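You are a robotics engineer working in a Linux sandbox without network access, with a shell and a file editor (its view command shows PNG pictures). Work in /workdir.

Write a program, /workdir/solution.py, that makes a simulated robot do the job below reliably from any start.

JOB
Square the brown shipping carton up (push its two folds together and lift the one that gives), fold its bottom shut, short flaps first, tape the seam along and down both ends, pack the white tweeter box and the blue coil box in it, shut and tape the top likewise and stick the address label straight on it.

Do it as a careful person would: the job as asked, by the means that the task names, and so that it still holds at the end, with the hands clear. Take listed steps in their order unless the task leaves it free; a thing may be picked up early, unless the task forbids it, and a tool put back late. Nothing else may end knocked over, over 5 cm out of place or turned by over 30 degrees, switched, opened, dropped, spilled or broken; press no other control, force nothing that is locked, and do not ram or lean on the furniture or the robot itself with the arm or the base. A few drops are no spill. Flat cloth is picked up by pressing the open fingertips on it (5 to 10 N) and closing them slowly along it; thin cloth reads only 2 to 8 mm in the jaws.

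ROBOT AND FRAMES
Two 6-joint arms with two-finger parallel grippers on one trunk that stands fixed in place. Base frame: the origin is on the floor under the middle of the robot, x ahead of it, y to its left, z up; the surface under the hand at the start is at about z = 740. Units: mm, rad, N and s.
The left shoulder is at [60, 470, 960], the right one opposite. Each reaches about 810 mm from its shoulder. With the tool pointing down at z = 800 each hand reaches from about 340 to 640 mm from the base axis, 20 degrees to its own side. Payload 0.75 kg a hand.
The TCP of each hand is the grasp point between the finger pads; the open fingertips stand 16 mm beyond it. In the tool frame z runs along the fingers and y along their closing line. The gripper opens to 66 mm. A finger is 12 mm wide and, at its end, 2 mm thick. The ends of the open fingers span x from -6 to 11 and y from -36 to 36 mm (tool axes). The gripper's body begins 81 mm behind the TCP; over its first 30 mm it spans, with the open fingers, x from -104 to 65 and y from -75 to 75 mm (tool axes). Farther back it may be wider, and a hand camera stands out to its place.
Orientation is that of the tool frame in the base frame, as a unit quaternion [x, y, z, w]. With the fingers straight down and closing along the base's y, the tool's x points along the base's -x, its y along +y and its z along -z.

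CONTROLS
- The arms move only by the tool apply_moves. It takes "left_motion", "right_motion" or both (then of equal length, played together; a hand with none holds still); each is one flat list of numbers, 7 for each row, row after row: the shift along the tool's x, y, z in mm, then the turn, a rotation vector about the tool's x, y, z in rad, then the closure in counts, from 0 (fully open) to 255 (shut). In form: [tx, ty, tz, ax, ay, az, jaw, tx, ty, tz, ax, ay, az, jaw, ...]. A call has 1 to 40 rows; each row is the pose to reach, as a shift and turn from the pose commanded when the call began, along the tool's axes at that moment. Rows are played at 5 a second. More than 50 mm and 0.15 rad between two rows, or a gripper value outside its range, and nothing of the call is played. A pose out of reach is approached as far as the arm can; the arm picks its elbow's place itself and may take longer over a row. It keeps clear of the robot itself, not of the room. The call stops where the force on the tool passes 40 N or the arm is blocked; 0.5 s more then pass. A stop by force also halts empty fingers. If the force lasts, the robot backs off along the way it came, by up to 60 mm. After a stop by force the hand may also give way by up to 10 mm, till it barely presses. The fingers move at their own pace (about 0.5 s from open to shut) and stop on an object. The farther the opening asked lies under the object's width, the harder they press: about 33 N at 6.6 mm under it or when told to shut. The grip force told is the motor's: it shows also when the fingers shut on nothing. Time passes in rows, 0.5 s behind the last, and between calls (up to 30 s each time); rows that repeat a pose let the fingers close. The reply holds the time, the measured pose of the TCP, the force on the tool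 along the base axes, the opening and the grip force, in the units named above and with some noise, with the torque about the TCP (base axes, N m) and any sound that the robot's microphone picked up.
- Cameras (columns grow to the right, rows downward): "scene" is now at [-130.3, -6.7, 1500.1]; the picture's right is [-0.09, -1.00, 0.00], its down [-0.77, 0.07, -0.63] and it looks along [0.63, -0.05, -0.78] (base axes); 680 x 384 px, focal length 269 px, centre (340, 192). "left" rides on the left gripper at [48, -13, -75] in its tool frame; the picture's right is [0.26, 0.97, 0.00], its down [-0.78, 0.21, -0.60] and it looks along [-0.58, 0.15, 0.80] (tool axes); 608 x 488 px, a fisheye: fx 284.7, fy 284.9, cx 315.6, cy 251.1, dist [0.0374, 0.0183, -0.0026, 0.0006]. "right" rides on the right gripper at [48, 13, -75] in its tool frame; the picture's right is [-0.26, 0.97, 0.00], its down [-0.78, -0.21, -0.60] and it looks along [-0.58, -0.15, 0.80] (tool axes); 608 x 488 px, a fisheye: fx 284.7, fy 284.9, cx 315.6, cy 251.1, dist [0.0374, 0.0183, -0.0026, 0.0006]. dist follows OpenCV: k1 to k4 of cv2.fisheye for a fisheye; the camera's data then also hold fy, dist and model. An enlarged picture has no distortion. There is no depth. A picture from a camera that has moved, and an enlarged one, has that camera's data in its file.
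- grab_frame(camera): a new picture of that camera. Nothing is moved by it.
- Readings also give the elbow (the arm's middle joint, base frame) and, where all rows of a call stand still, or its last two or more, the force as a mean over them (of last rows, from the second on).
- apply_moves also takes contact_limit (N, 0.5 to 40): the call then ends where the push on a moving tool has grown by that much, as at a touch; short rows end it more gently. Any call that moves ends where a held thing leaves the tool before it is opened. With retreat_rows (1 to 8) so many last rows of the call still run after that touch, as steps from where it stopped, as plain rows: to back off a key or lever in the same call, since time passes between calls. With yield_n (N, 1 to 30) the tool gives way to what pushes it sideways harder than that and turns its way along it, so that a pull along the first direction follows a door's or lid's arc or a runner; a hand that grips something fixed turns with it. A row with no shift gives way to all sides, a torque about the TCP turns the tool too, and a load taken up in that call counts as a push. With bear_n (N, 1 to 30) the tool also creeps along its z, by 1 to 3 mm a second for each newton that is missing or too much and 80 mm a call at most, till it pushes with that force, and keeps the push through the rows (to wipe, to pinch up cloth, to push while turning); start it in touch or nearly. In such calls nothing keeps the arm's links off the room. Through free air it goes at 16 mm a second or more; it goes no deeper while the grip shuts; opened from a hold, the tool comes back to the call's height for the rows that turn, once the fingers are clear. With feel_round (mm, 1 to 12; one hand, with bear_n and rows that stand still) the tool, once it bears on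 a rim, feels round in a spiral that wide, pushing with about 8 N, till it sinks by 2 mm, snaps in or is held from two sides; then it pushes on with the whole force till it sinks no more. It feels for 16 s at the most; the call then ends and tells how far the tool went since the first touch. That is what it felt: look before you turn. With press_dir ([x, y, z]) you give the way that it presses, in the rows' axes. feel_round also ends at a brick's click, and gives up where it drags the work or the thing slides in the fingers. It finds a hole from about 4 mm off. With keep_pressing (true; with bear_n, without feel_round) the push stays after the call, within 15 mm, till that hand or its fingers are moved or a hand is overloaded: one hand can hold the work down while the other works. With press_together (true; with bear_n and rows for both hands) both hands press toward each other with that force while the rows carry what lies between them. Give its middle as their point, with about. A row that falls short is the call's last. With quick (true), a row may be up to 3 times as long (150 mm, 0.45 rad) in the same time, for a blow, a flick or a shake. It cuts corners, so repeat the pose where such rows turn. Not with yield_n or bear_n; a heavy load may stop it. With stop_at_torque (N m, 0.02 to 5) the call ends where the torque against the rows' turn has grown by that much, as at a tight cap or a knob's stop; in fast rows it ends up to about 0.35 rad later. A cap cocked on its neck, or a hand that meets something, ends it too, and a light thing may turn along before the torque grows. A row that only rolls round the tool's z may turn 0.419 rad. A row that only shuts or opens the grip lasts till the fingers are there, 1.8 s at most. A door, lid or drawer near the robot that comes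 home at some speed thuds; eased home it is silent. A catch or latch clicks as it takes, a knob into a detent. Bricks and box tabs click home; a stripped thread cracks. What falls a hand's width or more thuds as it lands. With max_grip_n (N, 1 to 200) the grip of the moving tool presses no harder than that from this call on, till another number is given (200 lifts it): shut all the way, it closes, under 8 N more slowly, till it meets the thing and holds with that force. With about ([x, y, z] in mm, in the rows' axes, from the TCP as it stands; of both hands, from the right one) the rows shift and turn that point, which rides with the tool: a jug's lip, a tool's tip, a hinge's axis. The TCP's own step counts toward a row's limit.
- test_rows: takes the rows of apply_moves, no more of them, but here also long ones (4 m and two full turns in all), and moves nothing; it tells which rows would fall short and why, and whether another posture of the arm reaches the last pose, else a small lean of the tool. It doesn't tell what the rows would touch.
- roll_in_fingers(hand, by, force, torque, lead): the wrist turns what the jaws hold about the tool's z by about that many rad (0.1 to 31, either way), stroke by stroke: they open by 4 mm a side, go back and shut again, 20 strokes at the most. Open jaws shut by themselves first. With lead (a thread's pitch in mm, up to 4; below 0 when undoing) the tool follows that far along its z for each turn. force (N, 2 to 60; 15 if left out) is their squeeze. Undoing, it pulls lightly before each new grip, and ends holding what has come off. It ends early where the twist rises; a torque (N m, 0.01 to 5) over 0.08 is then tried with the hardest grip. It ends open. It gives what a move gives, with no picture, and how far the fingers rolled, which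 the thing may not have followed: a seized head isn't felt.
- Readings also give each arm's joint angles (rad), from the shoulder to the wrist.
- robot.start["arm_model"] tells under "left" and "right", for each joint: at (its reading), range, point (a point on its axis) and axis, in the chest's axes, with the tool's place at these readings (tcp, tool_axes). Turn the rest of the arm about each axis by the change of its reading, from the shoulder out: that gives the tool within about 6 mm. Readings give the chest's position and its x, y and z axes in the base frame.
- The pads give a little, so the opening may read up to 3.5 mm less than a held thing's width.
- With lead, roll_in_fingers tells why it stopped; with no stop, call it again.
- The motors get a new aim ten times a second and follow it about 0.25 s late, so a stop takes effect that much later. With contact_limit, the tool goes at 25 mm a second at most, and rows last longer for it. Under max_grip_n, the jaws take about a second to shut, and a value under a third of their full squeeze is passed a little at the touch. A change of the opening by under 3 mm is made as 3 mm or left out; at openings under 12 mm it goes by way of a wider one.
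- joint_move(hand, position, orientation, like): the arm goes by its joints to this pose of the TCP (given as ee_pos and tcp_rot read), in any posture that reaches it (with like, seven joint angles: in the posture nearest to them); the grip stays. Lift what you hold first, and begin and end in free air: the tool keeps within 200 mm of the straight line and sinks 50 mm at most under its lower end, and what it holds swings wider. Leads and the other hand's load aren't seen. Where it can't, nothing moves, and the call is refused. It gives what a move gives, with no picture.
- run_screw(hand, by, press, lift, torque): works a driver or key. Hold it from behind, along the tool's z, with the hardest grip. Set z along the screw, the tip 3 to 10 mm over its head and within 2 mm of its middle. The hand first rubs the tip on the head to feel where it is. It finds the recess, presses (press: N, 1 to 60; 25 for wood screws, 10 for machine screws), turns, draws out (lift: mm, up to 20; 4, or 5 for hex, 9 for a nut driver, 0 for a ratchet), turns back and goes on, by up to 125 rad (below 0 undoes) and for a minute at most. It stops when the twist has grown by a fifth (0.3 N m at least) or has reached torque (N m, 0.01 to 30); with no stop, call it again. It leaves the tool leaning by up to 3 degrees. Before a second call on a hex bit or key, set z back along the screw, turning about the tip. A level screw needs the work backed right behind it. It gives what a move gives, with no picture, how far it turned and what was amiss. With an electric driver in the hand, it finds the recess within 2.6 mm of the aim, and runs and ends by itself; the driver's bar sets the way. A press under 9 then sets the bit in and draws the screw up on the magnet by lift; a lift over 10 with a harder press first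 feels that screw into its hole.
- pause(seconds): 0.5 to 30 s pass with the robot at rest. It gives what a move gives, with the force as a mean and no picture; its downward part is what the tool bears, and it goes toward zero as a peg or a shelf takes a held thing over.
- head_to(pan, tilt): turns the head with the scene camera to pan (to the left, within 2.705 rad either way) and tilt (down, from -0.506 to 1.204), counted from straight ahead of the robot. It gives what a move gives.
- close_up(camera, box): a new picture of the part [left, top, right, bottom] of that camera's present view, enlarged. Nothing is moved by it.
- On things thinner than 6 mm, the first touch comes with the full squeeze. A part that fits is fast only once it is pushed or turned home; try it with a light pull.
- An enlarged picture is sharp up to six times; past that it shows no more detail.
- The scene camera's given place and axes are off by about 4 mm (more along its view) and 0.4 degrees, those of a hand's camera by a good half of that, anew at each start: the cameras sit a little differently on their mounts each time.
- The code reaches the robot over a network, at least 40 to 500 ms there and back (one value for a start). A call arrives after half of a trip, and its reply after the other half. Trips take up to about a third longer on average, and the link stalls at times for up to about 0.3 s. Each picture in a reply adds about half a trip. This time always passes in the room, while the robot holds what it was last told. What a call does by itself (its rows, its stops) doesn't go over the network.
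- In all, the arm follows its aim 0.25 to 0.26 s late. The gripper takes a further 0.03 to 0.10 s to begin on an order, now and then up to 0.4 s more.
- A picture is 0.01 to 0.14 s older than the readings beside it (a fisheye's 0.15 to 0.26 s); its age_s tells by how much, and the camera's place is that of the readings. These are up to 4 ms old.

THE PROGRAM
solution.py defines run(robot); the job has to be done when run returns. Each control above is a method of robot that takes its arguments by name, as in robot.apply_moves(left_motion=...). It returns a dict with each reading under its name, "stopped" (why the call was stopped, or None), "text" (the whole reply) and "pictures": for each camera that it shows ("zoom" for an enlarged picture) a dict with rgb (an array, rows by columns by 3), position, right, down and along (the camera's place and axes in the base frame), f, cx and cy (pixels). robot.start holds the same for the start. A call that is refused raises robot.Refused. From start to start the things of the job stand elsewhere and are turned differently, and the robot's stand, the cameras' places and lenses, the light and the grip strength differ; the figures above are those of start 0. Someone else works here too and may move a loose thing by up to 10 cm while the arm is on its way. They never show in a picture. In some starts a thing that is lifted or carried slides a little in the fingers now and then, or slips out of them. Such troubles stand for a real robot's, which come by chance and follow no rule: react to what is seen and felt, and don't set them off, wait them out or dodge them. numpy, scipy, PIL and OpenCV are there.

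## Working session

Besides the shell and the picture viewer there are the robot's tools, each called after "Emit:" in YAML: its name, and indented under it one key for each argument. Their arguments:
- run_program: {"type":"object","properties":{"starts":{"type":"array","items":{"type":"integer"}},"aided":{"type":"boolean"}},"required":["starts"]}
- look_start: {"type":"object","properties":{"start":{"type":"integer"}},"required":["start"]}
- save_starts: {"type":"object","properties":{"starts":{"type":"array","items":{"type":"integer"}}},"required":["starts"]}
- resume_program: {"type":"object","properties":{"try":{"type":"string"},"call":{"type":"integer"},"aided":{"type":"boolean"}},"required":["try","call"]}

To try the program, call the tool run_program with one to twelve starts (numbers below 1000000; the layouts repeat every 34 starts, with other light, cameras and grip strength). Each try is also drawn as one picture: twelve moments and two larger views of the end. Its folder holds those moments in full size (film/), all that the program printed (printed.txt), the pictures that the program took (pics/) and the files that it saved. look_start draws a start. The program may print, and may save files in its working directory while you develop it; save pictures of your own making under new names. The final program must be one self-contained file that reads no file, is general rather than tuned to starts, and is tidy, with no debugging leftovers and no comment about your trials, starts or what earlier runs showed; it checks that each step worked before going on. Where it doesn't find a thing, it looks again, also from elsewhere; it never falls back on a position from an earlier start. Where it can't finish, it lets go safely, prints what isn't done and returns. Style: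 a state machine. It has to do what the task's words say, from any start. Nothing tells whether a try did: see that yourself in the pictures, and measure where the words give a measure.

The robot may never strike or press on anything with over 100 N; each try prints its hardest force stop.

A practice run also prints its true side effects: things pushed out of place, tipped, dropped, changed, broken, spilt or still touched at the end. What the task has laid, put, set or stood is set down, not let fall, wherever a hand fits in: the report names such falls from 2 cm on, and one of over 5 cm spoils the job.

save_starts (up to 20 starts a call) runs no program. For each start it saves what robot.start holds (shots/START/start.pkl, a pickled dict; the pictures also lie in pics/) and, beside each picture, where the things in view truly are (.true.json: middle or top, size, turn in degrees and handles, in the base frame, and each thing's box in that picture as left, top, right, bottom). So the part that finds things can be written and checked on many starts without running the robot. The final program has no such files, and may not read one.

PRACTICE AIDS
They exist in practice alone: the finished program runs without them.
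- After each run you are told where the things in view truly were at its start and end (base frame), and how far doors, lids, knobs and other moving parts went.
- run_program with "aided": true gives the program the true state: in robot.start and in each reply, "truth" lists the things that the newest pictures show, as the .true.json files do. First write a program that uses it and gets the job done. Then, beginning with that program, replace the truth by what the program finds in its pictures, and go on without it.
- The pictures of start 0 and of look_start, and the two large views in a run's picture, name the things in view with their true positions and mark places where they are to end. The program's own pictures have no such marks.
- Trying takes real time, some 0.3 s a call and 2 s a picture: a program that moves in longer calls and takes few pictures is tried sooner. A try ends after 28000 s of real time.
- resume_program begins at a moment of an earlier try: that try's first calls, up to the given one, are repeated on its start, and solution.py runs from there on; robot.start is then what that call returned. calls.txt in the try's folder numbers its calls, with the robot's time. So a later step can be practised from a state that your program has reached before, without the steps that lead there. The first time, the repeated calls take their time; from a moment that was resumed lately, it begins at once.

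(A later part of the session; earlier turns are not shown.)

```bash
cd /workdir; cat src/h_job.py
```

```text
# ---------------------------------------------------------------- the job

STEPS = SQUARE, BOTTOM, PACK, TOP, STICK, TIDY = ('square the carton', 'shut the bottom', 'pack the boxes', 'shut the top',
                                                  'stick the label on straight', 'put the tray back')
CREASE_HEIGHTS = 9, 7.5, 10.5       # a fold gives only if it is pushed at the crease between its two layers
FOLD_ARC = (20, 22), (28, 16), (36, 12), (45, 9), (55, 7), (65, 5), (76, 4), (86, 3)      # its angle, and the push in mm
TRIES = 8
# After trouble a state begins anew, or these earlier ones do.
FALLBACK = {**dict.fromkeys(('push_open', 'take_fold', 'raise_fold', 'overbend', 'stand_up', 'fold_short', 'fold_long', 'lay_over'),
                            'find_carton'),
            **dict.fromkeys(('take_gun', 'tape', 'topple_gun', 'fetch_gun', 'shove_gun'), 'find_gun'), 'check_tape': 'hold_flaps',
            **dict.fromkeys(('take_label', 'lay_label'), 'find_label')}


class Job:
    """The state machine. Each state does one step, checks it and returns the next state; after trouble the hands
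    let go and the state begins anew, with a fresh look."""

    def __init__(self, robot):
        self.rig = Rig(robot)
        self.scene = Scene(self.rig)
        self.planner = Planner(self.scene)
        self.things, self.arms = self.scene.things, self.rig.arms
        self.on_flaps = True            # the carton stands on its top flaps while its bottom is shut
        self.halves = 0                 # how many halves of the seam are taped
        self.stroked = False            # tape has been laid, but not looked at
        self.attempt = 0                # how often the present state has been tried before
        self.packed = []
        self.tray_home = self.gun_home = self.held_gun = self.way_down = self.pinch = None
        self.done = set()

    def run(self, state):
        tries = collections.Counter()
        while state:
            step = state.__name__, self.on_flaps, self.halves, len(self.packed)
            self.attempt = tries[step]
            tries[step] += 1
            if self.attempt == TRIES:
                break
            try:
                state = state()
            except Exception as trouble:        # whatever went wrong, the hands let go safely
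                print(f'{state.__name__}: {trouble}')
                self.let_go()
                state = getattr(self, FALLBACK.get(state.__name__, state.__name__))
        with contextlib.suppress(Trouble):
            if TIDY not in self.done and self.tray_home is not None:
                self.tidy_up()
        with contextlib.suppress(Trouble):
            self.scene.park(*HANDS)
        left = [step for step in STEPS if step not in self.done]
        print(f'Not done: {", ".join(left)}.' if left else 'The job is done.')

    def let_go(self):
        """Sets down what the right hand holds; opens the fingers a little and draws the hands back."""
        right = self.arms[RIGHT]
        for _ in range(3):
            with contextlib.suppress(Trouble):
                if right.holds and self.held_gun:
                    self.rig.move({RIGHT: [drawn_back(right.pose)]})
                    self.lay_gun_down()
                elif right.holds:
                    self.rig.advance(RIGHT, -Z, 240, step=5)
                    self.rig.grip(RIGHT, min(right.gap + 25, OPEN))
                    self.rig.shift(RIGHT, Z * 60)
        self.held_gun, self.scene.free_hands = None, HANDS
        things = [TABLE_TOP, *self.scene.solids()]
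        near = {hand: arm.pose._replace(gap=min(arm.gap + 12, OPEN)) for hand, arm in self.arms.items()
                if clearance(hull(arm.pose), things) < 40}
        for poses in (near, {hand: drawn_back(pose) for hand, pose in near.items()}) if near else ():
            with contextlib.suppress(Trouble):
                self.rig.move({hand: [pose] for hand, pose in poses.items()}, max_grip_n=200)

    # ------------------------------------------------------------ what several states need

    @property
    def carton(self):
        return self.things[CARTON].values

    @property
    def unpacked(self):
        return [name for name in BOXES if name not in self.packed]

    def lying(self, values):
        return Thing(functools.partial(lying_carton, shut=BOTTOM in self.done), values, [10], 4)

    def standing(self, values, on_flaps, short=0, long=0):
        return Thing(functools.partial(standing_carton, on_flaps=on_flaps), [*values[:3], short, short, long, long, 90], [8, 8, 8, 8, 5])

    def reach_for(self, name, planner):
        def plan_for(values):
            rating, plan = planner(values)
            check(rating > -1, f'the {name} is out of reach')
            return plan

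        return self.scene.reach_for(name, plan_for)

    def locate_tray(self):
        """Finds the tray, and the boxes that it has taken along."""
        before = self.things[PARTS_TRAY].values
        values = self.scene.locate(PARTS_TRAY).values
        for name in self.unpacked:
            self.things[name].values = self.things[name].values + values - before
            self.scene.glance(name, SCENE, reach=30)
        return values

    def slide_tray(self, goal):
        """The left hand slides the tray, with what is in it, to the goal."""
        start = self.things[PARTS_TRAY].values
        if norm((goal - start)[:2]) < 12:
            return
        plan = self.reach_for(PARTS_TRAY, lambda values: self.planner.sliding(values, vec(*goal[:2], values[2])))
        self.rig.move(part(plan, 1, 2))
        self.rig.settle(LEFT)
        self.rig.move(part(plan, 2, 3), step=6)
        if self.arms[LEFT].tip[1] > self.scene.left - 5:        # beyond the table's edge a push would tip the tray
            depth, eased = 8, 0
            self.rig.shift(LEFT, -Z * depth, step=2)
        else:
            depth, eased = self.rig.advance(LEFT, -Z, 22, lag=2.5, step=2), 5
        check(depth, 'the fingertips do not find the table')
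        self.rig.shift(LEFT, Z * (eased + 1))
        check(2 < self.rig.grip(LEFT, 0, 15) < 9, "the tray's rim was missed")
        self.rig.shift(LEFT, -Z * eased)
        self.rig.move(offset(part(plan, 3, 4), {LEFT: Z * (1 - depth)}), step=8)
        self.rig.grip(LEFT, 17)
        self.rig.move(part(plan, 4))
        self.things[PARTS_TRAY].values = vec(*goal[:2], start[2])
        for name in self.unpacked:
            self.things[name].values = self.things[name].values + at(goal - start, 0)
        self.scene.park(LEFT)
        check(norm((self.locate_tray() - goal)[:2]) < 15, 'the tray did not come along')

    def squeeze(self, plan):
        """The left hand comes to its wall, and the right one presses the carton against it; gives the rest of the plan."""
        self.rig.move(part(plan, 1, 2))
        self.rig.settle(*HANDS)
        self.rig.move({LEFT: plan[LEFT][2:3]}, step=4)
        gone = self.rig.advance(RIGHT, unit(plan[RIGHT][2].place - plan[RIGHT][1].place), 44, lag=7, against=LEFT)
        check(gone, 'the fingertips do not meet the carton')
        tips = {hand: np.array([pose.place + pose.axes @ TIP for pose in poses]) for hand, poses in plan.items()}
        ways = [unit(right - left) * (gone - 14) for left, right in zip(tips[LEFT], tips[RIGHT])]
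        return {LEFT: plan[LEFT][3:], RIGHT: [shifted(pose, -way) for pose, way in zip(plan[RIGHT], ways)][3:]}

    def bring(self, room_at, spots, what):
        """Unless there is room where the carton stands, slides and turns it, stroke by stroke, to a spot with room."""
        carrying, goal = functools.partial(self.planner.carrying, on_flaps=self.on_flaps), None
        for strokes in range(9):
            here = self.scene.locate(CARTON).values[:3]
            if room_at(here) > (0 if strokes and apart(here, goal) < 15 else 3 - strokes / 3):
                return
            if goal is None:
                if self.planner.free(body(WORK_SPOTS[0]), CARTON, FEEDER) < 12:
                    self.slide_tray(self.planner.tray_away(self.locate_tray()))
                goal = choose(spots, lambda spot: least(rating(spot) for rating in (self.planner.stands, room_at)), what)
            end = self.planner.stroke(self.carton[:3], goal, TURNING_SPOTS, body, carrying)
            plan = self.squeeze(self.reach_for(CARTON, lambda values: carrying(values[:3], end)))
            self.rig.move(part(plan, 0, -1), step=8, angle=0.07)
            self.things[CARTON].values[:3] = end
            self.rig.move(part(plan, -1), step=20)
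        raise Trouble('the carton does not come to its spot')

    def bring_to_work(self):
        self.bring(functools.partial(self.planner.work_room, on_flaps=self.on_flaps), WORK_SPOTS, 'fold and tape the carton')

    def check_shut(self, hand):
        """The long flaps are shut if the fingertips that press on them are at the height of the walls."""
        height = self.arms[hand].tip[2] - wall_middle(self.on_flaps) - LONG_HINGE
        check(-8 < height < 10, 'the long flaps do not lie shut')

    # ------------------------------------------------------------ states: squaring up

    def survey(self):
        for hand in HANDS:
            self.rig.take_over(hand)
        self.things.clear()
        self.scene.park(*HANDS)
        self.rig.turn_head(-0.35, 0.85)
        self.scene.survey()
        self.scene.calibrate()
        self.tray_home, self.gun_home = (self.scene.locate(name).values.copy() for name in (PARTS_TRAY, TAPE_GUN))
        return self.make_room

    def make_room(self):
        self.slide_tray(self.planner.tray_away(self.locate_tray()))
        return self.lay_out

    def lay_out(self):
        """Slides the flat carton to where both hands reach its folds."""
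        for strokes in range(9):
            if self.planner.flat_room(self.scene.locate(CARTON).values) > 3 - strokes / 3:
                return self.push_open
            end = self.planner.stroke(self.carton, self.planner.flat_spot(self.carton), FLAT_SPOTS, flat_carton, self.planner.dragging)
            plan = self.reach_for(CARTON, lambda values: self.planner.dragging(values, end))
            self.rig.move(part(plan, 1, 2))
            depths = {hand: self.rig.advance(hand, -Z, 36, lag=8 if hand == LEFT else 5.5) for hand in plan}
            check(all(depths.values()), 'the fingertips do not meet the carton')
            plan = offset(plan, {hand: Z * (10 - depth) for hand, depth in depths.items()})
            self.rig.move(part(plan, 2, -1), step=8)
            self.things[CARTON].values = end
            self.rig.move(part(plan, -1), step=20)
        raise Trouble('the flat carton does not come to its spot')

    def flank(self, plan):
        """Takes the hands down beside the folds, the left one to the table."""
        self.rig.move(part(plan, 1, 2))
        self.rig.settle(*HANDS)
        check(self.rig.advance(LEFT, -Z, 21, lag=2.5), 'the left fingertips do not find the table')

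    def push_open(self):
        """Pushes the folds together, and lifts the right one as it gives."""
        self.flank(self.reach_for(CARTON, lambda values: self.planner.squaring(opened(values, 0))))
        frame, left, right = Frame(opened(self.carton, 0)), self.arms[LEFT], self.arms[RIGHT]
        check(self.rig.advance(RIGHT, -Z, 21, lag=2.5), 'the right fingertip does not find the table')
        level = right.tip[2] + CREASE_HEIGHTS[self.attempt % len(CREASE_HEIGHTS)]
        self.rig.shift(RIGHT, Z * (level - right.aim.place[2] - (right.aim.axes @ TIP)[2]))
        self.rig.settle(RIGHT)
        check(self.rig.advance(RIGHT, -frame.u, 60, lag=14, stall=0.3, level=level), 'the folds were missed')
        fold = (left.aim.place + left.aim.axes @ TIP - frame.middle) @ frame.u
        self.things[CARTON] = self.lying([*frame(fold + LENGTH / 2 + 2)[:2], frame.yaw, 28])
        span, lift = norm(right.tip - left.tip), [shifted(right.aim, Z * up - frame.u * push) for up, push in ((0, 0), (24, 0), (27, 7))]
        self.rig.move({RIGHT: lift[1:]}, step=4)
        self.rig.move({RIGHT: [on_arc(Frame(self.carton), shear, push) for shear, push in FOLD_ARC[:2]]}, step=10)
        if norm(right.tip - left.tip) > span - 3:
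            self.rig.move({RIGHT: [*lift[1::-1], shifted(lift[0], frame.u * 25)]}, step=8)
            raise Trouble('the fold does not give')
        return self.raise_fold

    def take_fold(self):
        """Takes up the carton again where it has sprung back, part of the way or all of it."""
        if self.carton[3] < 12:
            self.things[CARTON] = Thing(flat_carton, vec(*Frame(self.carton)(WIDTH / 2)[:2], self.carton[2]))
            return self.lay_out
        self.flank(self.reach_for(CARTON, self.planner.squaring))
        self.rig.move({RIGHT: [on_arc(Frame(self.carton), self.carton[3], push, -5) for push in (-8, 12)]}, step=4)
        return self.raise_fold

    def raise_fold(self):
        frame = Frame(self.carton)
        self.rig.move({RIGHT: [on_arc(frame, shear, push) for shear, push in FOLD_ARC if shear >= min(self.carton[3] + 5, 86)]}, step=10)
        self.carton[3] = 86
        check(self.scene.glance(CARTON, SCENE, reach=30) and self.carton[3] > 70, 'the carton has not risen')
        return self.overbend

    def overbend(self):
        """Bends the creases well past square, and holds them there, so that they spring back to square."""
        frame = Frame(self.carton)
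        check(self.rig.advance(RIGHT, -Z, 30, lag=3, step=2), 'the finger does not meet the carton')
        self.rig.shift(RIGHT, Z * max(self.arms[RIGHT].lag[2] - 7, 0))      # pressed harder, the fingertip digs into the card
        start = self.arms[RIGHT].aim.place - on_arc(frame, self.carton[3], 0).place
        self.rig.shift(LEFT, Z * 8 - frame.u * 10)
        self.scene.park(LEFT)
        self.rig.move({RIGHT: [shifted(on_arc(frame, shear, 0), start) for shear in (*range(90, 131, 5), 132)]}, step=10)
        self.rig.wait(90)
        self.rig.move({RIGHT: [on_arc(frame, shear, 3) for shear in (128, 120, 110, 100, 95)] + [on_arc(frame, 90, -5, 70)]}, step=10)
        self.carton[3] = 90
        check(self.scene.glance(CARTON, SCENE) and abs(self.carton[3] - 90) < 8, 'the carton is not square')
        self.done.add(SQUARE)
        return self.stand_up

    def find_carton(self):
        """Looks how the carton has come to rest, and goes on from there."""
        self.scene.park(*HANDS)
        place, upended = self.carton[:3], BOTTOM not in self.done
        if SQUARE not in self.done:
            cases = [(self.lying([*place, shear]), self.take_fold) for shear in (5, 30, 55, 85)]
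        elif upended or PACK in self.done:
            cases = [(self.standing(place, upended), self.fold_short), (self.lying([*place, 90]), self.stand_up),
                     *((self.standing(place, upended, 90, long), self.fold_long) for long in (0, SPRUNG))]
        else:
            cases = [(self.standing(place, False), self.pack), (self.lying([*place, 90]), self.stand_up),
                     (self.standing(place, True, 90, 90), self.lay_over)]
        state = cases[self.scene.tell(CARTON, [thing for thing, _ in cases], 200, 48)][1]
        self.on_flaps = upended or state == self.lay_over
        return state

    def stand_up(self):
        """Takes the lying carton by its upper long flap, and stands it with that end up."""
        goal = self.planner.standing_spot(self.carton, self.on_flaps)
        plan = self.reach_for(CARTON, lambda values: self.planner.raising(values, goal, self.on_flaps))
        self.rig.move(part(plan, 1, 2))
        self.rig.settle(RIGHT)
        self.rig.move(part(plan, 2, 3))
        self.rig.move(part(plan, 3, 4), step=5, rest=5, max_grip_n=200)
        check(0.8 < self.arms[RIGHT].gap < 12, 'the flap was missed')
        self.things[CARTON] = self.standing(goal, self.on_flaps)
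        self.rig.carry(RIGHT, plan[RIGHT][4:7], step=10, angle=0.07)
        self.rig.advance(RIGHT, -Z, 70, step=4)
        self.rig.grip(RIGHT, 30)
        self.rig.shift(RIGHT, Z * 75)
        self.scene.park(RIGHT)
        check(self.scene.glance(CARTON, SCENE), 'the carton does not stand')
        return self.fold_short if self.on_flaps else self.pack

    # ------------------------------------------------------------ states: shutting an end

    def fold_short(self):
        self.bring_to_work()
        plan = self.reach_for(CARTON, lambda values: self.planner.short_flaps(values, self.on_flaps))
        self.rig.move(part(plan, 1, 2), max_grip_n=200)
        self.rig.settle(*HANDS)
        self.rig.move(part(plan, 2, -5), step=8)
        for k in (-5, -4, -3):
            with contextlib.suppress(Stopped):
                self.rig.move(part(plan, k, k + 1), rest=4)
        self.rig.move(part(plan, -3), step=15)
        self.carton[3:5] = 90
        return self.fold_long

    def fold_long(self):
        plan = self.reach_for(CARTON, lambda values: self.planner.long_flaps(values, self.on_flaps))
        self.rig.move(part(plan, 1, 2))
        self.rig.settle(*HANDS)
        self.rig.move(part(plan, 2), step=6)
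        for hand in HANDS:
            self.rig.advance(hand, -Z, 30, lag=2.5)
            self.check_shut(hand)
        clear = wall_middle(self.on_flaps) + LONG_HINGE + 78
        self.rig.move({hand: [raised(hand, arm.aim, clear, 0)] for hand, arm in self.arms.items()})
        return self.hold_flaps

    def hold_flaps(self):
        """Brings the half of the seam that is not taped to the right, and holds the flaps down with the left hand."""
        self.carton[5:7] = 90 if self.halves else SPRUNG
        self.scene.park(RIGHT)
        self.bring_to_work()
        self.scene.park(RIGHT)
        plan = self.reach_for(CARTON, lambda values: (0, {LEFT: [hold_pose(values, self.on_flaps, up) for up in (75, 15)]}))
        self.rig.settle(LEFT)
        self.rig.move(part(plan, 1), step=8)
        self.rig.advance(LEFT, -Z, 51, lag=9)
        self.check_shut(LEFT)
        self.carton[5:7] = 90
        return self.take_gun

    def take_gun(self):
        self.scene.free_hands = [RIGHT]
        plan = self.reach_for(TAPE_GUN, self.planner.arming)
        check(self.scene.glance(CARTON, SCENE, reach=30), 'the carton is not where it was held')
        if apart(self.things[TAPE_GUN].values, self.gun_home) > 50:
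            self.gun_home = self.things[TAPE_GUN].values[:3]
        self.raise_gun(plan, gun_plan(self.gun_home))
        return self.tape

    def grip_handle(self, plan):
        self.rig.move({RIGHT: [shifted(plan[RIGHT][1], Z * 15)]})
        self.rig.settle(RIGHT)
        self.rig.move(part(plan, 1, 2), step=5)
        check(15 < self.rig.grip(RIGHT, 0) < 30, "the tape gun's handle was missed")

    def raise_gun(self, plan, way_down):
        self.grip_handle(plan)
        del self.things[TAPE_GUN]
        self.held_gun, self.way_down = IN_LINE, way_down[RIGHT][::-1]
        self.rig.carry(RIGHT, plan[RIGHT][2:], step=15, angle=0.08, rest=4)

    def lay_gun_down(self):
        *arc, down, above = self.way_down
        self.rig.carry(RIGHT, [*arc, down._replace(gap=0)], step=15, angle=0.08)
        self.rig.grip(RIGHT, OPEN)
        self.things[TAPE_GUN], self.held_gun = Thing(resting_gun, self.gun_home), None
        self.rig.move({RIGHT: [above]})

    def tape(self):
        """Tapes from the middle of the seam to its right end, and down that end."""
        for first, last in ((0, 2), (2, 3), (3, 7), (7, 8), (8, None)):
            check(self.arms[RIGHT].holds, 'the tape gun is not in the hand')
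            self.held_gun = self.scene.measure(RIGHT, self.held_gun, gun)
            self.rig.move(roller_plan(self.carton, self.on_flaps, self.held_gun, ROLLER_WAY[first:last]), step=8, angle=0.06, rest=4)
        self.stroked = True
        self.lay_gun_down()
        self.rig.move({LEFT: [hold_pose(self.carton, self.on_flaps, 70)]})
        self.scene.free_hands = HANDS
        return self.check_tape

    def find_gun(self):
        """Looks how the gun has come to rest, in case it has slipped from the hand."""
        self.scene.park(*HANDS)
        self.scene.tell(TAPE_GUN, [Thing(resting_gun, [*self.gun_home, *rest], [4, 8]) for rest in GUN_RESTS], 330, 180)
        values = self.things[TAPE_GUN].values
        values[2] = wrap(values[2])
        if values[4]:
            return self.topple_gun
        if values[3] or apart(values, self.gun_home) > 40:
            return self.fetch_gun
        return self.check_tape if self.stroked else self.hold_flaps

    def topple_gun(self):
        plan = self.reach_for(TAPE_GUN, self.planner.toppling)
        self.rig.move(part(plan, 1, 2))
        self.rig.settle(RIGHT)
        self.rig.move(part(plan, 2), step=8)
        return self.find_gun

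    def fetch_gun(self):
        """Takes the gun up and lays it on its plate: in its place, or turned if the wrist cannot do it in one go."""
        lying = self.things[TAPE_GUN].values

        def ways(roll, swing):
            return self.planner.fetching(lying, roll), self.planner.fetching(self.gun_home + Z * swing, roll + lying[3])

        options = [(roll, swing) for swing in (0, 45, -45, 90, -90) for roll in (lying[3], lying[3] + 180)]
        room_left, (roll, swing) = best(options, lambda option: min(rating for rating, _ in ways(*option)), 2)
        if room_left < 0:
            return self.shove_gun
        way_down = ways(roll, swing)[1][1]
        self.raise_gun(self.reach_for(TAPE_GUN, lambda values: self.planner.fetching(values, roll)), way_down)
        self.scene.travel(RIGHT, self.way_down[0])
        self.lay_gun_down()
        return self.find_gun

    def shove_gun(self):
        plan = self.reach_for(TAPE_GUN, lambda values: self.planner.shoving(values, self.gun_home))
        self.grip_handle(plan)
        self.rig.move(part(plan, 2, -1), step=8)
        self.rig.grip(RIGHT, OPEN)
        self.rig.move(part(plan, -1))
        return self.find_gun

    def check_tape(self):
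        self.stroked = False
        frame = Frame(self.scene.locate(CARTON).values)
        top = wall_middle(self.on_flaps) - TABLE + LONG_HINGE
        self.scene.travel(RIGHT, view_pose(self.carton, self.on_flaps), rest=6)
        picture = self.rig.look(RIGHT)
        check(taped(picture, [frame(along, 0, top) for along in range(0, 101, 10)], frame.v), 'the seam is not taped')
        check(taped(picture, [frame(LENGTH / 2 + CARD, 0, top - down) for down in range(15, 41, 5)], frame.v),
              'the tape does not run down the end')
        self.halves += 1
        if self.halves == 1:
            self.carton[2] -= 180
            return self.hold_flaps
        self.halves = 0
        self.done.add(BOTTOM if self.on_flaps else TOP)
        return self.lay_over if self.on_flaps else self.take_label

    def lay_over(self):
        self.bring(lambda carton: self.planner.lying_spot(carton)[0] * 2, WORK_SPOTS, 'lay the carton over')
        lying = self.planner.lying_spot(self.carton[:3])[1]
        plan = self.squeeze(self.reach_for(CARTON, lambda values: self.planner.tipping(values, lying)))
        self.rig.move(plan, step=8, angle=0.06)
        for hand in HANDS:      # a fingertip that has dug into the card comes free as the fingers open
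            self.rig.grip(hand, OPEN)
        self.on_flaps = False
        self.things[CARTON] = self.lying(lying)
        self.scene.park(*HANDS)
        check(self.scene.glance(CARTON, SCENE), 'the carton does not lie on its side')
        return self.stand_up

    # ------------------------------------------------------------ states: packing and labelling

    def pack(self):
        name = self.unpacked[0]
        floor = TABLE + 4 + sum(BOXES[other][2] for other in self.packed)
        self.scene.locate(CARTON)
        self.slide_tray(self.planner.tray_near(self.locate_tray(), self.carton))
        plan = self.reach_for(name, lambda values: self.planner.packing(name, values, self.carton, floor))
        self.rig.move({RIGHT: [shifted(plan[RIGHT][1], Z * 32)]})
        self.rig.settle(RIGHT)
        self.rig.move(part(plan, 1, 2), step=6)
        check(abs(self.rig.grip(RIGHT, 0, 10) - BOXES[name][0]) < 5, f'the {name} box was missed')
        self.rig.carry(RIGHT, plan[RIGHT][2:6], step=15)
        check(abs(self.arms[RIGHT].gap - BOXES[name][0]) < 5, f'the {name} box has slipped')
        self.rig.move(part(plan, 6), step=3)
        self.rig.grip(RIGHT, OPEN)
        self.rig.move({RIGHT: [plan[RIGHT][4]._replace(gap=OPEN)]})
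        self.packed.append(name)
        del self.things[name]
        if self.unpacked:
            return self.pack
        self.done.add(PACK)
        return self.fold_short

    def take_label(self):
        self.scene.park(*HANDS)
        self.things[CARTON] = Thing(shut_carton, self.carton[:3])
        feeder = self.scene.locate(FEEDER).values
        pinches = collections.deque(self.planner.pinches(feeder))
        pinches.rotate(-self.attempt)
        labelling = functools.partial(self.planner.labelling, feeder=feeder, pinches=pinches)
        self.bring(lambda carton: labelling(carton)[0], LABEL_SPOTS, 'stick the label on')
        self.pinch = labelling(self.carton)[1]
        plan = self.reach_for(FEEDER, lambda values: self.planner.peeling(values, *self.pinch, *self.things[CARTON].solids))
        self.rig.move(part(plan, 1, 2))
        self.rig.settle(LEFT)
        self.rig.move(part(plan, 2, 3), step=4)
        self.rig.grip(LEFT, 0)
        self.rig.move(part(plan, 4), step=5)
        return self.lay_label

    def lay_label(self):
        """The left hand lays the label down as the cameras guide it; the right one holds it while the left lets go."""
        held, roll = pinched(*self.pinch), self.pinch[1]
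        spot = label_spot(self.carton)
        self.scene.travel(LEFT, self.planner.laying(spot, held, roll)[1][LEFT][0], skeleton(label(*held[:2])))
        self.scene.travel(RIGHT, view_pose(spot, False))
        check(self.scene.glance(CARTON, SCENE, RIGHT), 'the carton is not in its place')
        spot = label_spot(self.carton)
        for _ in range(2):
            self.rig.settle(LEFT)
            held = self.scene.measure(LEFT, held, label)
            plan = self.planner.laying(spot, held, roll)[1]
            self.rig.move(part(plan, 0, 1), rest=4)
        self.rig.move(part(plan, 1, 6), step=4)
        self.scene.travel(RIGHT, dab_pose(spot, 20, 70))
        self.dab(spot, 20)
        self.rig.move(part(plan, 6), step=4)
        self.scene.park(LEFT)
        self.rig.shift(RIGHT, Z * 50)
        self.things[STUCK_LABEL] = Thing(stuck_label, spot)
        return self.press_label

    def find_label(self):
        """Looks whether the label is still on the feeder, or on the carton by now; else it should be in the hand."""
        self.scene.park(*HANDS)
        if self.scene.glance(FEEDER, SCENE) or not self.pinch:
            return self.take_label
        self.things[STUCK_LABEL] = Thing(stuck_label, label_spot(self.scene.locate(CARTON).values))
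        if self.scene.glance(STUCK_LABEL, SCENE, reach=40):
            return self.press_label
        del self.things[STUCK_LABEL]
        return self.lay_label

    def press_label(self):
        self.scene.park(RIGHT)
        check(self.scene.glance(STUCK_LABEL, SCENE, reach=40), 'the label is not on the carton')
        spot = self.things[STUCK_LABEL].values
        self.scene.travel(RIGHT, dab_pose(spot, 48, 50))
        for along in (48, -15, -48):
            self.dab(spot, along)
            self.rig.shift(RIGHT, Z * 30)
        self.scene.park(RIGHT)
        self.scene.locate(CARTON)
        check(self.scene.glance(STUCK_LABEL, SCENE, reach=40), 'the label is not on the carton')
        if abs(self.things[STUCK_LABEL].yaw - self.carton[2]) < 5:
            self.done.add(STICK)
        return self.tidy_up

    def dab(self, spot, along):
        self.rig.move({RIGHT: [dab_pose(spot, along, 25), dab_pose(spot, along, 8)]})
        self.rig.advance(RIGHT, -Z, 24, lag=3)

    def tidy_up(self):
        self.scene.park(RIGHT)
        self.slide_tray(self.tray_home)
        self.done.add(TIDY)


def run(robot):
    job = Job(robot)
    job.run(job.survey)
```

```bash
cd /workdir; cat src/d_rig.py; cat src/z_dev.py
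```

```text
# ---------------------------------------------------------------- the robot

SCENE = 'scene'
SHOULDER_LIFT = np.eye(6)[1]


class Stopped(Trouble):
    """The robot ended a move early."""


def corrected(picture, errors):
    """The picture with its camera's true place. Errors: six joint offsets, then the mount's shift and turn."""
    read = true = Pose(np.zeros(3), np.eye(3))
    if picture['camera'] in HANDS:
        read, true = (forward(picture['camera'], picture['joints'] + offsets) for offsets in (0, errors[:6]))
    place, axes = picture['given']
    right, down, along = (true.axes @ matrix(errors[9:]) @ read.axes.T @ axes).T
    return {**picture, 'position': true.place + true.axes @ (read.axes.T @ (place - read.place) + errors[6:9]),
            'right': right, 'down': down, 'along': along}


class Arm:
    """One arm: the pose wanted (aim), the pose sent for it, and where the hand has got to."""

    def __init__(self, hand, reply):
        self.hand, self.errors = hand, np.zeros(12)
        self.play = vec((0.12, 1.1, 0.38, 0.1, 0.2, 0.18), (0, -0.5, -0.1, 0, -0.1, 0))     # friction and sag
        self.read(reply)
        self.restart(OPEN)

    def read(self, reply):
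        self.joints = np.delete(reply[self.hand + '_joint angles'], 2)
        self.gap, self.force = reply[self.hand + '_finger_gap'], vec(*reply[self.hand + '_ft_force'])
        self.reading = vec(*reply[self.hand + '_ee_pos']), vec(*reply[self.hand + '_tcp_rot'])

    def restart(self, gap):
        """After a stop the robot counts its rows from where the hand is."""
        self.aim, self.sent = self.pose._replace(gap=gap), forward(self.hand, self.joints)
        self.slack, self.trim = np.zeros(6), np.zeros((2, 6))

    def recalibrate(self, errors):
        self.aim = forward(self.hand, inverse(self.hand, self.aim) + (errors - self.errors)[:6])._replace(gap=self.aim.gap)
        self.errors = errors

    @property
    def pose(self):
        return forward(self.hand, self.joints + self.errors[:6])

    @property
    def tip(self):
        return self.pose.place + self.pose.axes @ TIP

    @property
    def lag(self):
        return self.pose.place - self.aim.place

    @property
    def holds(self):
        return self.aim.gap == 0 and self.gap > 1.5

    def command(self, pose):
        """Takes a new aim, and gives the pose to send for it: one that leads by the joints' friction and sag."""
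        q = inverse(self.hand, pose)
        travel = np.degrees(q - inverse(self.hand, self.aim))
        self.aim, self.slack = pose, np.clip(self.slack + np.clip(travel / 0.12, -1.2, 1.2), -1, 1)
        far = (norm(wrist(self.hand, pose)[:2]) - 450) / 100
        friction, sag = self.play + self.trim + np.outer((0.2, -0.3), SHOULDER_LIFT) * far
        lead = np.radians(self.slack * friction + sag)
        return forward(self.hand, q + lead - self.errors[:6])._replace(gap=pose.gap)

    def shortfall(self):
        """The friction and the sag that would explain what the hand, at rest in free air, misses its aim by."""
        miss = np.clip(np.degrees(inverse(self.hand, self.aim) - self.joints - self.errors[:6]), -1, 1)
        return vec(self.slack, np.ones(6)) * miss * (np.abs(self.slack) > 0.9), miss


class Rig:
    """The robot's controls, in the base frame and calibrated."""

    def __init__(self, robot):
        self.robot = robot
        self.arms = {hand: Arm(hand, robot.start) for hand in HANDS}
        self.head_errors, self.view = np.zeros(12), None

    def call(self, control, **arguments):
        try:
            reply = getattr(self.robot, control)(**arguments)
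        except self.robot.Refused as refusal:
            raise Trouble(f'{control} was refused: {refusal}') from None
        if 'left_joint angles' in reply:
            for arm in self.arms.values():
                arm.read(reply)
        return reply

    def take_over(self, hand):
        """A small move by the joints makes the robot count its rows from where the hand is."""
        place, rotation = self.arms[hand].reading
        place = place + Z * 10 + unit(at(SHOULDER[hand] - place, 0)) * 30
        self.call('joint_move', hand=hand, position=place.tolist(), orientation=rotation.tolist())
        self.arms[hand].restart(self.arms[hand].aim.gap)

    def wait(self, seconds):
        for part in np.diff(np.linspace(0, seconds, int(np.ceil(seconds / 30)) + 1)):
            self.call('pause', seconds=float(part))

    def move(self, plan, step=12.0, angle=0.1, rest=2, **options):
        """Takes each hand of the plan through its poses, in time with the other, and rests there for some rows."""
        aims = {hand: [self.arms[hand].aim] for hand in plan}
        for goals in zip(*plan.values()):
            n = max(steps(aims[hand][-1], goal, step, angle) for hand, goal in zip(plan, goals))
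            for path, goal in zip(aims.values(), goals):
                start = path[-1]
                goal = goal._replace(gap=start.gap) if goal.gap is None else goal
                path += [between(start, goal, k / n) for k in range(1, n + 1)]
        for hand, path in aims.items():
            limit = min(room(hand, path[0]), 0) - 3
            check(all(room(hand, pose) > limit for pose in path[1:]), f'the {hand} hand cannot follow its path')
        rows = {hand: [self.arms[hand].sent] for hand in plan}
        for poses in list(zip(*aims.values()))[1:]:
            goals = [self.arms[hand].command(pose) for hand, pose in zip(plan, poses)]
            n = max(steps(path[-1], goal, 48, 0.145) for path, goal in zip(rows.values(), goals))
            for path, goal in zip(rows.values(), goals):
                path += [between(path[-1], goal, k / n) for k in range(1, n + 1)]
        rows = {hand: path[1:] + path[-1:] * rest for hand, path in rows.items()}
        for first in range(0, len(rows[hand]), 40):
            self.send({hand: path[first:first + 40] for hand, path in rows.items()}, options)

    def send(self, rows, options):
        motions = {}
        for hand, path in rows.items():
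            place, axes, _ = self.arms[hand].sent
            motions[hand + '_motion'] = [float(x) for pose in path for x in (
                *(axes.T @ (pose.place - place)), *rotvec(axes.T @ pose.axes), round(255 * (1 - pose.gap / OPEN)))]
        reply = self.call('apply_moves', **motions, **options)
        short = re.search(r'(\w+) hand out of reach.*?row (\d+)(?:.*?short by ([\d.]+) mm)?', reply['text'])
        for hand, arm in self.arms.items():
            if reply['stopped'] or short and hand in rows:
                arm.restart(rows[hand][-1].gap if hand in rows else arm.aim.gap)
        if reply['stopped']:
            raise Stopped(reply['stopped'])
        for hand, path in rows.items():
            self.arms[hand].sent = path[int(short[2]) - 1 if short else -1]
        if short:       # the robot counts its next rows from as far as the arm could go
            arm = self.arms[short[1]]
            arm.sent = shifted(arm.sent, -unit(wrist(arm.hand, arm.sent)) * float(short[3] or 0))
            raise Stopped(short[0])

    def carry(self, hand, poses, **options):
        """Takes a hand that holds something through the poses; after a stop it goes on from where it is."""
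        arm, path = self.arms[hand], filled([self.arms[hand].aim, *poses])[1:]
        for _ in range(2):
            with contextlib.suppress(Stopped):
                return self.move({hand: poses}, **options)
            check(arm.holds, f'the {hand} hand has lost what it held')
            poses = path[np.argmin([norm(pose.place - arm.aim.place) for pose in path]):]
        self.move({hand: poses}, **options)

    def shift(self, hand, by, gap=None, **options):
        self.move({hand: [shifted(self.arms[hand].aim, by, gap)]}, **options)

    def grip(self, hand, gap, force=200):
        """Opens or shuts the fingers, and gives the opening that they have come to."""
        self.shift(hand, 0, gap, rest=7, max_grip_n=force)
        return self.arms[hand].gap

    def settle(self, *hands):
        for _ in range(3):
            off = [self.arms[hand] for hand in hands if norm(self.arms[hand].lag) > 1.5]
            if not off:
                break
            for arm in off:
                change, miss = arm.shortfall()
                arm.trim += 0.4 * change
                arm.slack = np.where(np.abs(miss) > 0.12, np.sign(miss), arm.slack)
            self.move({arm.hand: [arm.aim] for arm in off})

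    def advance(self, hand, way, distance, lag=4.0, step=3.0, stall=0.6, against=None, level=None):
        """Moves a hand along the way till it stalls, missing that share of each step, and has fallen behind by `lag`;
        gives how far, or None. What a hand that it presses against gives way counts too. Till they touch, the
        fingertips are kept at the `level`."""
        def behind():
            return ((self.arms[against].lag if against else 0) - self.arms[hand].lag) @ way

        if way[2] < -0.9:       # near its shoulder an arm is much stiffer upward
            give = (norm((self.arms[hand].tip - SHOULDER[hand])[:2]) / 450) ** 2 / 2.5
            step, lag = min(step, 10 * give), min(lag, 17 * give)
        free = behind()
        for gone in np.arange(step, distance + step, step):
            before = behind()
            rise = 0.6 * np.clip(level - self.arms[hand].tip[2], -3, 3) if level and before - free < 1 else 0
            self.shift(hand, way * step + Z * rise, rest=1)
            if gone == step or behind() - before < stall * step:
                free = behind()
            if behind() - free > lag or self.arms[hand].force[2] > 28:
                return gone
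        return None

    def turn_head(self, pan, tilt):
        self.call('head_to', pan=pan, tilt=tilt)
        self.view = self.look(SCENE)

    def look(self, camera, points=None):
        """A calibrated picture; the scene camera zooms in on the points."""
        if points is None or camera != SCENE:
            picture = self.call('grab_frame', camera=camera)['pictures'][camera]
        else:
            pixels, size = project(self.view, points), vec(*self.view['rgb'].shape[1::-1])
            half = size / 2 * np.clip((np.ptp(pixels, axis=0) + 24) / size, 1 / 5, 1).max()
            middle = np.clip((pixels.min(0) + pixels.max(0)) / 2, half, size - half)
            box = [int(round(x)) for x in (*(middle - half), *(middle + half))]
            picture = self.call('close_up', camera=camera, box=box)['pictures']['zoom']
        axes = np.stack([picture['right'], picture['down'], picture['along']], 1)
        picture = {**picture, 'camera': camera, 'given': (vec(*picture['position']), axes), 'maps': {}}
        if camera == SCENE:
            return corrected(picture, self.head_errors)
        return corrected({**picture, 'joints': self.arms[camera].joints}, self.arms[camera].errors)


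# ---------------------------------------------------------------- development layer
import pickle, time, io, types, os
np.set_printoptions(precision=0, suppress=True, linewidth=200)
TRUTH = {}
DEV = dict(resume=None, stop=None, verbose=(), tries=1, state=None, patch=None)
G = globals(); lying_gun = resting_gun
def slim(p): return {**p, 'maps': {}}
def F(v): return ','.join('%.0f' % x for x in np.ravel(v))
LOG = []
def log(*a):
    line = ' '.join(str(x) for x in a); LOG.append(line)
    open('log.txt', 'a').write(line + '\n')
_call = Rig.call
def _counted(self, control, **kw):
    r = _call(self, control, **kw)
    self.calls = getattr(self, 'calls', 0) + 1
    if 'out of reach' in r.get('text', ''): log('  TEXT', self.calls, [l for l in r['text'].split('\n') if 'out of reach' in l])
    self.last = {k: v for k, v in r.items() if k.endswith('force') or k == 'clock'}
    if r.get('truth'):
        for t in r['truth']: TRUTH[t['name'].replace('brown shipping carton', 'C').strip()] = t
    return r
Rig.call = _counted
class _P(pickle.Pickler):
    def persistent_id(s, o):
        if o is s.robot: return 'ROBOT'
        if isinstance(o, (type, types.FunctionType)) and G.get(getattr(o, '__name__', '')) is o: return o.__name__
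class _U(pickle.Unpickler):
    def persistent_load(s, k): return s.robot if k == 'ROBOT' else G[k]
def save(job, name):
    if job.rig.view: job.rig.view = slim(job.rig.view)
    with open(name, 'wb') as f: p = _P(f); p.robot = job.rig.robot; p.dump(job)
def load(robot, name):
    with open(name, 'rb') as f: u = _U(f); u.robot = robot; return u.load()
def truth_line():
    T = TRUTH; s = ' '.join('%s%s=%.0f' % (k.split()[1][0], k.split()[2][0], t['now']) for k, t in sorted(T.items()) if 'now' in t and k[0] == 'C' and abs(t['now']) > 1.5)
    if 'C' in T: s += ' C %s y%.0f t%.0f' % (F(T['C']['centre']), T['C']['yaw'], T['C']['tilt'])
    if 'C inside' in T: s += ' I %s' % F(T['C inside']['top'])
    return s
_move = Rig.move
def peek(rig):
    TRUTH.clear(); c = JOB[0].things[CARTON]; rig.look(SCENE, c.corners + Z * 20); log('     T', rig.calls, truth_line())
JOB = []
def _logged_move(self, plan, *a, **k):
    n = len(next(iter(plan.values())))
    if JOB[0].entering in DEV.get('trace', ()) and n > 1 and not a and type(self.robot).__name__ != 'Mock':
        for i in range(n): _logged_move(self, part(plan, i, i + 1), **k); peek(self)
        return
    try: _move(self, plan, *a, **k)
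    except Trouble as e: log('  !', self.calls, str(e)[:110]); raise
    finally:
        if not getattr(self, 'quiet', 0):
            log('  m', self.calls, *['%s %s lag %s g%.0f F%s' % (h[0], F(self.arms[h].pose.place + self.arms[h].pose.axes @ TIP), F(self.arms[h].lag), self.arms[h].gap, F(self.last.get(h + '_ft_force', 0))) for h in plan])
Rig.move = _logged_move
_advance = Rig.advance
def _logged_advance(self, hand, *a, **k):
    self.quiet = 1
    try: r = _advance(self, hand, *a, **k)
    finally: self.quiet = 0
    log('  adv', self.calls, r, *['%s %s lag %s F%s' % (h[0], F(self.arms[h].pose.place + self.arms[h].pose.axes @ TIP), F(self.arms[h].lag), F(self.last.get(h + '_ft_force', 0))) for h in (hand, k.get('against')) if h])
    return r
Rig.advance = _logged_advance
_match = Scene.match
def _logged_match(self, thing, pictures, *a):
    f = _match(self, thing, pictures, *a); name = [k for k, t in self.things.items() if t is thing]
    log('  see', self.rig.calls, name[0][:6] if name else '', F(f.values), '%.2f/%d' % (f.share, f.count), truth_line() if name == [CARTON] else ''); TRUTH.clear()
    save_fit(self, thing, pictures, f)
    return f
def save_fit(self, thing, pictures, f):
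    with open('fit%d.pkl' % self.rig.calls, 'wb') as o:
        p = _P(o); p.robot = self.rig.robot; p.dump((thing, [{**slim(q), 'rgb': cv2.imencode('.png', q['rgb'])[1]} for q in pictures], self.in_front(thing), f))
Scene.match = _logged_match
_measure = Scene.measure
def _logged_measure(self, hand, held, solids_at):
    G['fit'] = (lambda *a, **k: FITS.append((a, _fit(*a, **k))) or FITS[-1][1])
    try: held = _measure(self, hand, held, solids_at); return held
    finally:
        G['fit'] = _fit; aim, h = self.rig.arms[hand].aim, held; A = aim.axes @ h.axes; r = aim.place + aim.axes @ h.place; (a, f) = FITS.pop()
        s = '  %s %d %.2f/%d in %s at %s lean %.0f side %.0f' % (solids_at.__name__, self.rig.calls, f.share, f.count, F(h.place), F(r), np.degrees(np.arccos(-A[2, 0])), np.degrees(np.arcsin(A[2, 2 if hand == RIGHT else 1])))
        g = TRUTH.get('red tape gun') if hand == RIGHT else None
        if g: s += ' err %s' % F(r + A @ vec(-141.5, 50.5, 0) - g['centre'])
        if hand == LEFT: g = TRUTH.get('address label', {}); s += ' az %.1f T %s %s %s' % (wrap(azimuth(A[:, 1]), 180), g.get('centre'), g.get('yaw'), g.get('tilt'))
        log(s); solids, pics = a[0](f.values)
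        with open('held%d.pkl' % self.rig.calls, 'wb') as o:
            p = _P(o); p.robot = self.rig.robot; p.dump((solids, [{**slim(q), 'rgb': cv2.imencode('.png', q['rgb'])[1]} for q in pics], a[3], f))
_fit, FITS = fit, []
Scene.measure = _logged_measure
class Halt(BaseException): pass
_let_go = Job.let_go
def _counted_let_go(self):
    import sys, traceback
    if not isinstance(sys.exc_info()[1], Trouble): print('BUG', traceback.format_exc()[-600:])
    _let_go(self); DEV['tries'] -= 1
    if DEV['tries'] <= 0: raise Halt
Job.let_go = _counted_let_go
def _wrap(name):
    f = getattr(Job, name)
    @functools.wraps(f)
    def state(self):
        self.entered = getattr(self, 'entered', 0) + 1
        key = '%s%s' % (name, '' if self.on_flaps else '2'); n = self.rig.calls = getattr(self.rig, 'calls', 0)
        self.entering = name; save(self, 'm%d.pkl' % n)
        log('STATE', key, n, 't=%.0f' % getattr(self.rig, 'last', {}).get('clock', 0)); print(key, n, end=' | ')
        if DEV['stop'] and key in DEV['stop'] and self.entered > self.first: raise Halt
        return f(self)
    setattr(Job, name, state)
def states():
    import re
    return [k for k in 'survey make_room lay_out push_open take_fold raise_fold find_carton overbend stand_up fold_short fold_long hold_flaps take_gun tape check_tape lay_over pack take_label lay_label press_label tidy_up find_label find_gun topple_gun fetch_gun shove_gun'.split() + DEV.get('more', []) if hasattr(Job, k)]
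def mock_up(robot):
    V, edges = pickle.load(open('/workdir/scratch/layouts.pkl', 'rb'))[robot.number]
    M = {CARTON: flat_carton, PARTS_TRAY: tray, 'white': functools.partial(box, 'white'), 'blue': functools.partial(box, 'blue'), TAPE_GUN: resting_gun, FEEDER: feeder}
    def survey(self): self.things.update({k: Thing(m, V[k]) for k, m in M.items()}); self.front, self.left, self.back = edges
    def soft(ok, what):
        if not ok and any(w in what for w in ('no room', 'reach', 'cannot follow', 'free way', 'come to its')): raise Trouble(what)
    Scene.survey = survey; Scene.calibrate = lambda s: None; Scene.glance = lambda s, *a, **k: True; G['check'] = soft
    def adv(self, hand, way, distance, *a, **k):
        d = 22 if k.get('against') or k.get('level') else min(14, distance) if distance < 60 else 40
        self.shift(hand, way * d); return d
    Rig.advance = adv; Scene.measure = lambda s, hand, held, m: held; G['save'] = lambda *a: None
    for k, v in DEV.get('mock', {}).items(): setattr(Job, k, v)
_wrapped = []
def run(robot):
    open('log.txt', 'w')
    if not _wrapped: _wrapped.extend(_wrap(k) for k in states())
    if (type(robot).__name__ == 'Mock'): mock_up(robot)
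    if DEV.get('marks') and not (type(robot).__name__ == 'Mock'):
        def miss(m):
            j = load(robot, '/workdir/runs/' + m + '.pkl')
            return sum(norm(j.arms[h].reading[0] - robot.start[h + '_ee_pos']) for h in HANDS)
        m = min(DEV['marks'], key=miss); DEV.update(resume=m, **DEV['marks'][m]); print(m, 'miss %.1f' % miss(m))
    if DEV['resume'] and not (type(robot).__name__ == 'Mock'):
        job = load(robot, '/workdir/runs/' + DEV['resume'] + '.pkl'); job.entered -= 1
        for arm in job.arms.values():
            arm.read(robot.start)
            if not hasattr(arm, 'play'): arm.play, arm.trim = vec((0.12, 1.1, 0.38, 0.1, 0.2, 0.18), (0, -0.5, -0.1, 0, -0.1, 0)), np.zeros((2, 6))
        if not hasattr(job, 'stroked'):
            job.stroked, job.way_down = False, None
            for k, t in job.things.items():
                t.kept = 4 if getattr(t.model, 'func', 0) is lying_carton else 3
                if getattr(t.model, 'func', 0) is standing_carton: t.values, t.spread = np.delete(t.values, 3), np.delete(t.spread, 3)
                if t.model is shut_carton: t.values, t.spread = t.values[:3], t.spread[:3]
            if job.gun_home is None: job.gun_home = job.things[TAPE_GUN].values.copy()
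            if job.held_gun: job.way_down = gun_plan(job.gun_home)[RIGHT][::-1]
        for t in job.things.values():
            if getattr(t.model, 'func', 0) is standing_carton and len(t.values) == 7: t.values, t.spread = np.r_[t.values, 90], np.r_[t.spread, 5]
        state = getattr(job, DEV['state'] or job.entering)
    else: job = Job(robot); state = job.survey
    JOB[:] = [job]
    job.first = getattr(job, 'entered', 0) + 1
    if DEV['patch']: DEV['patch'](job)
    try: job.run(state)
    except Halt: pass
    print('calls', job.rig.calls)
```

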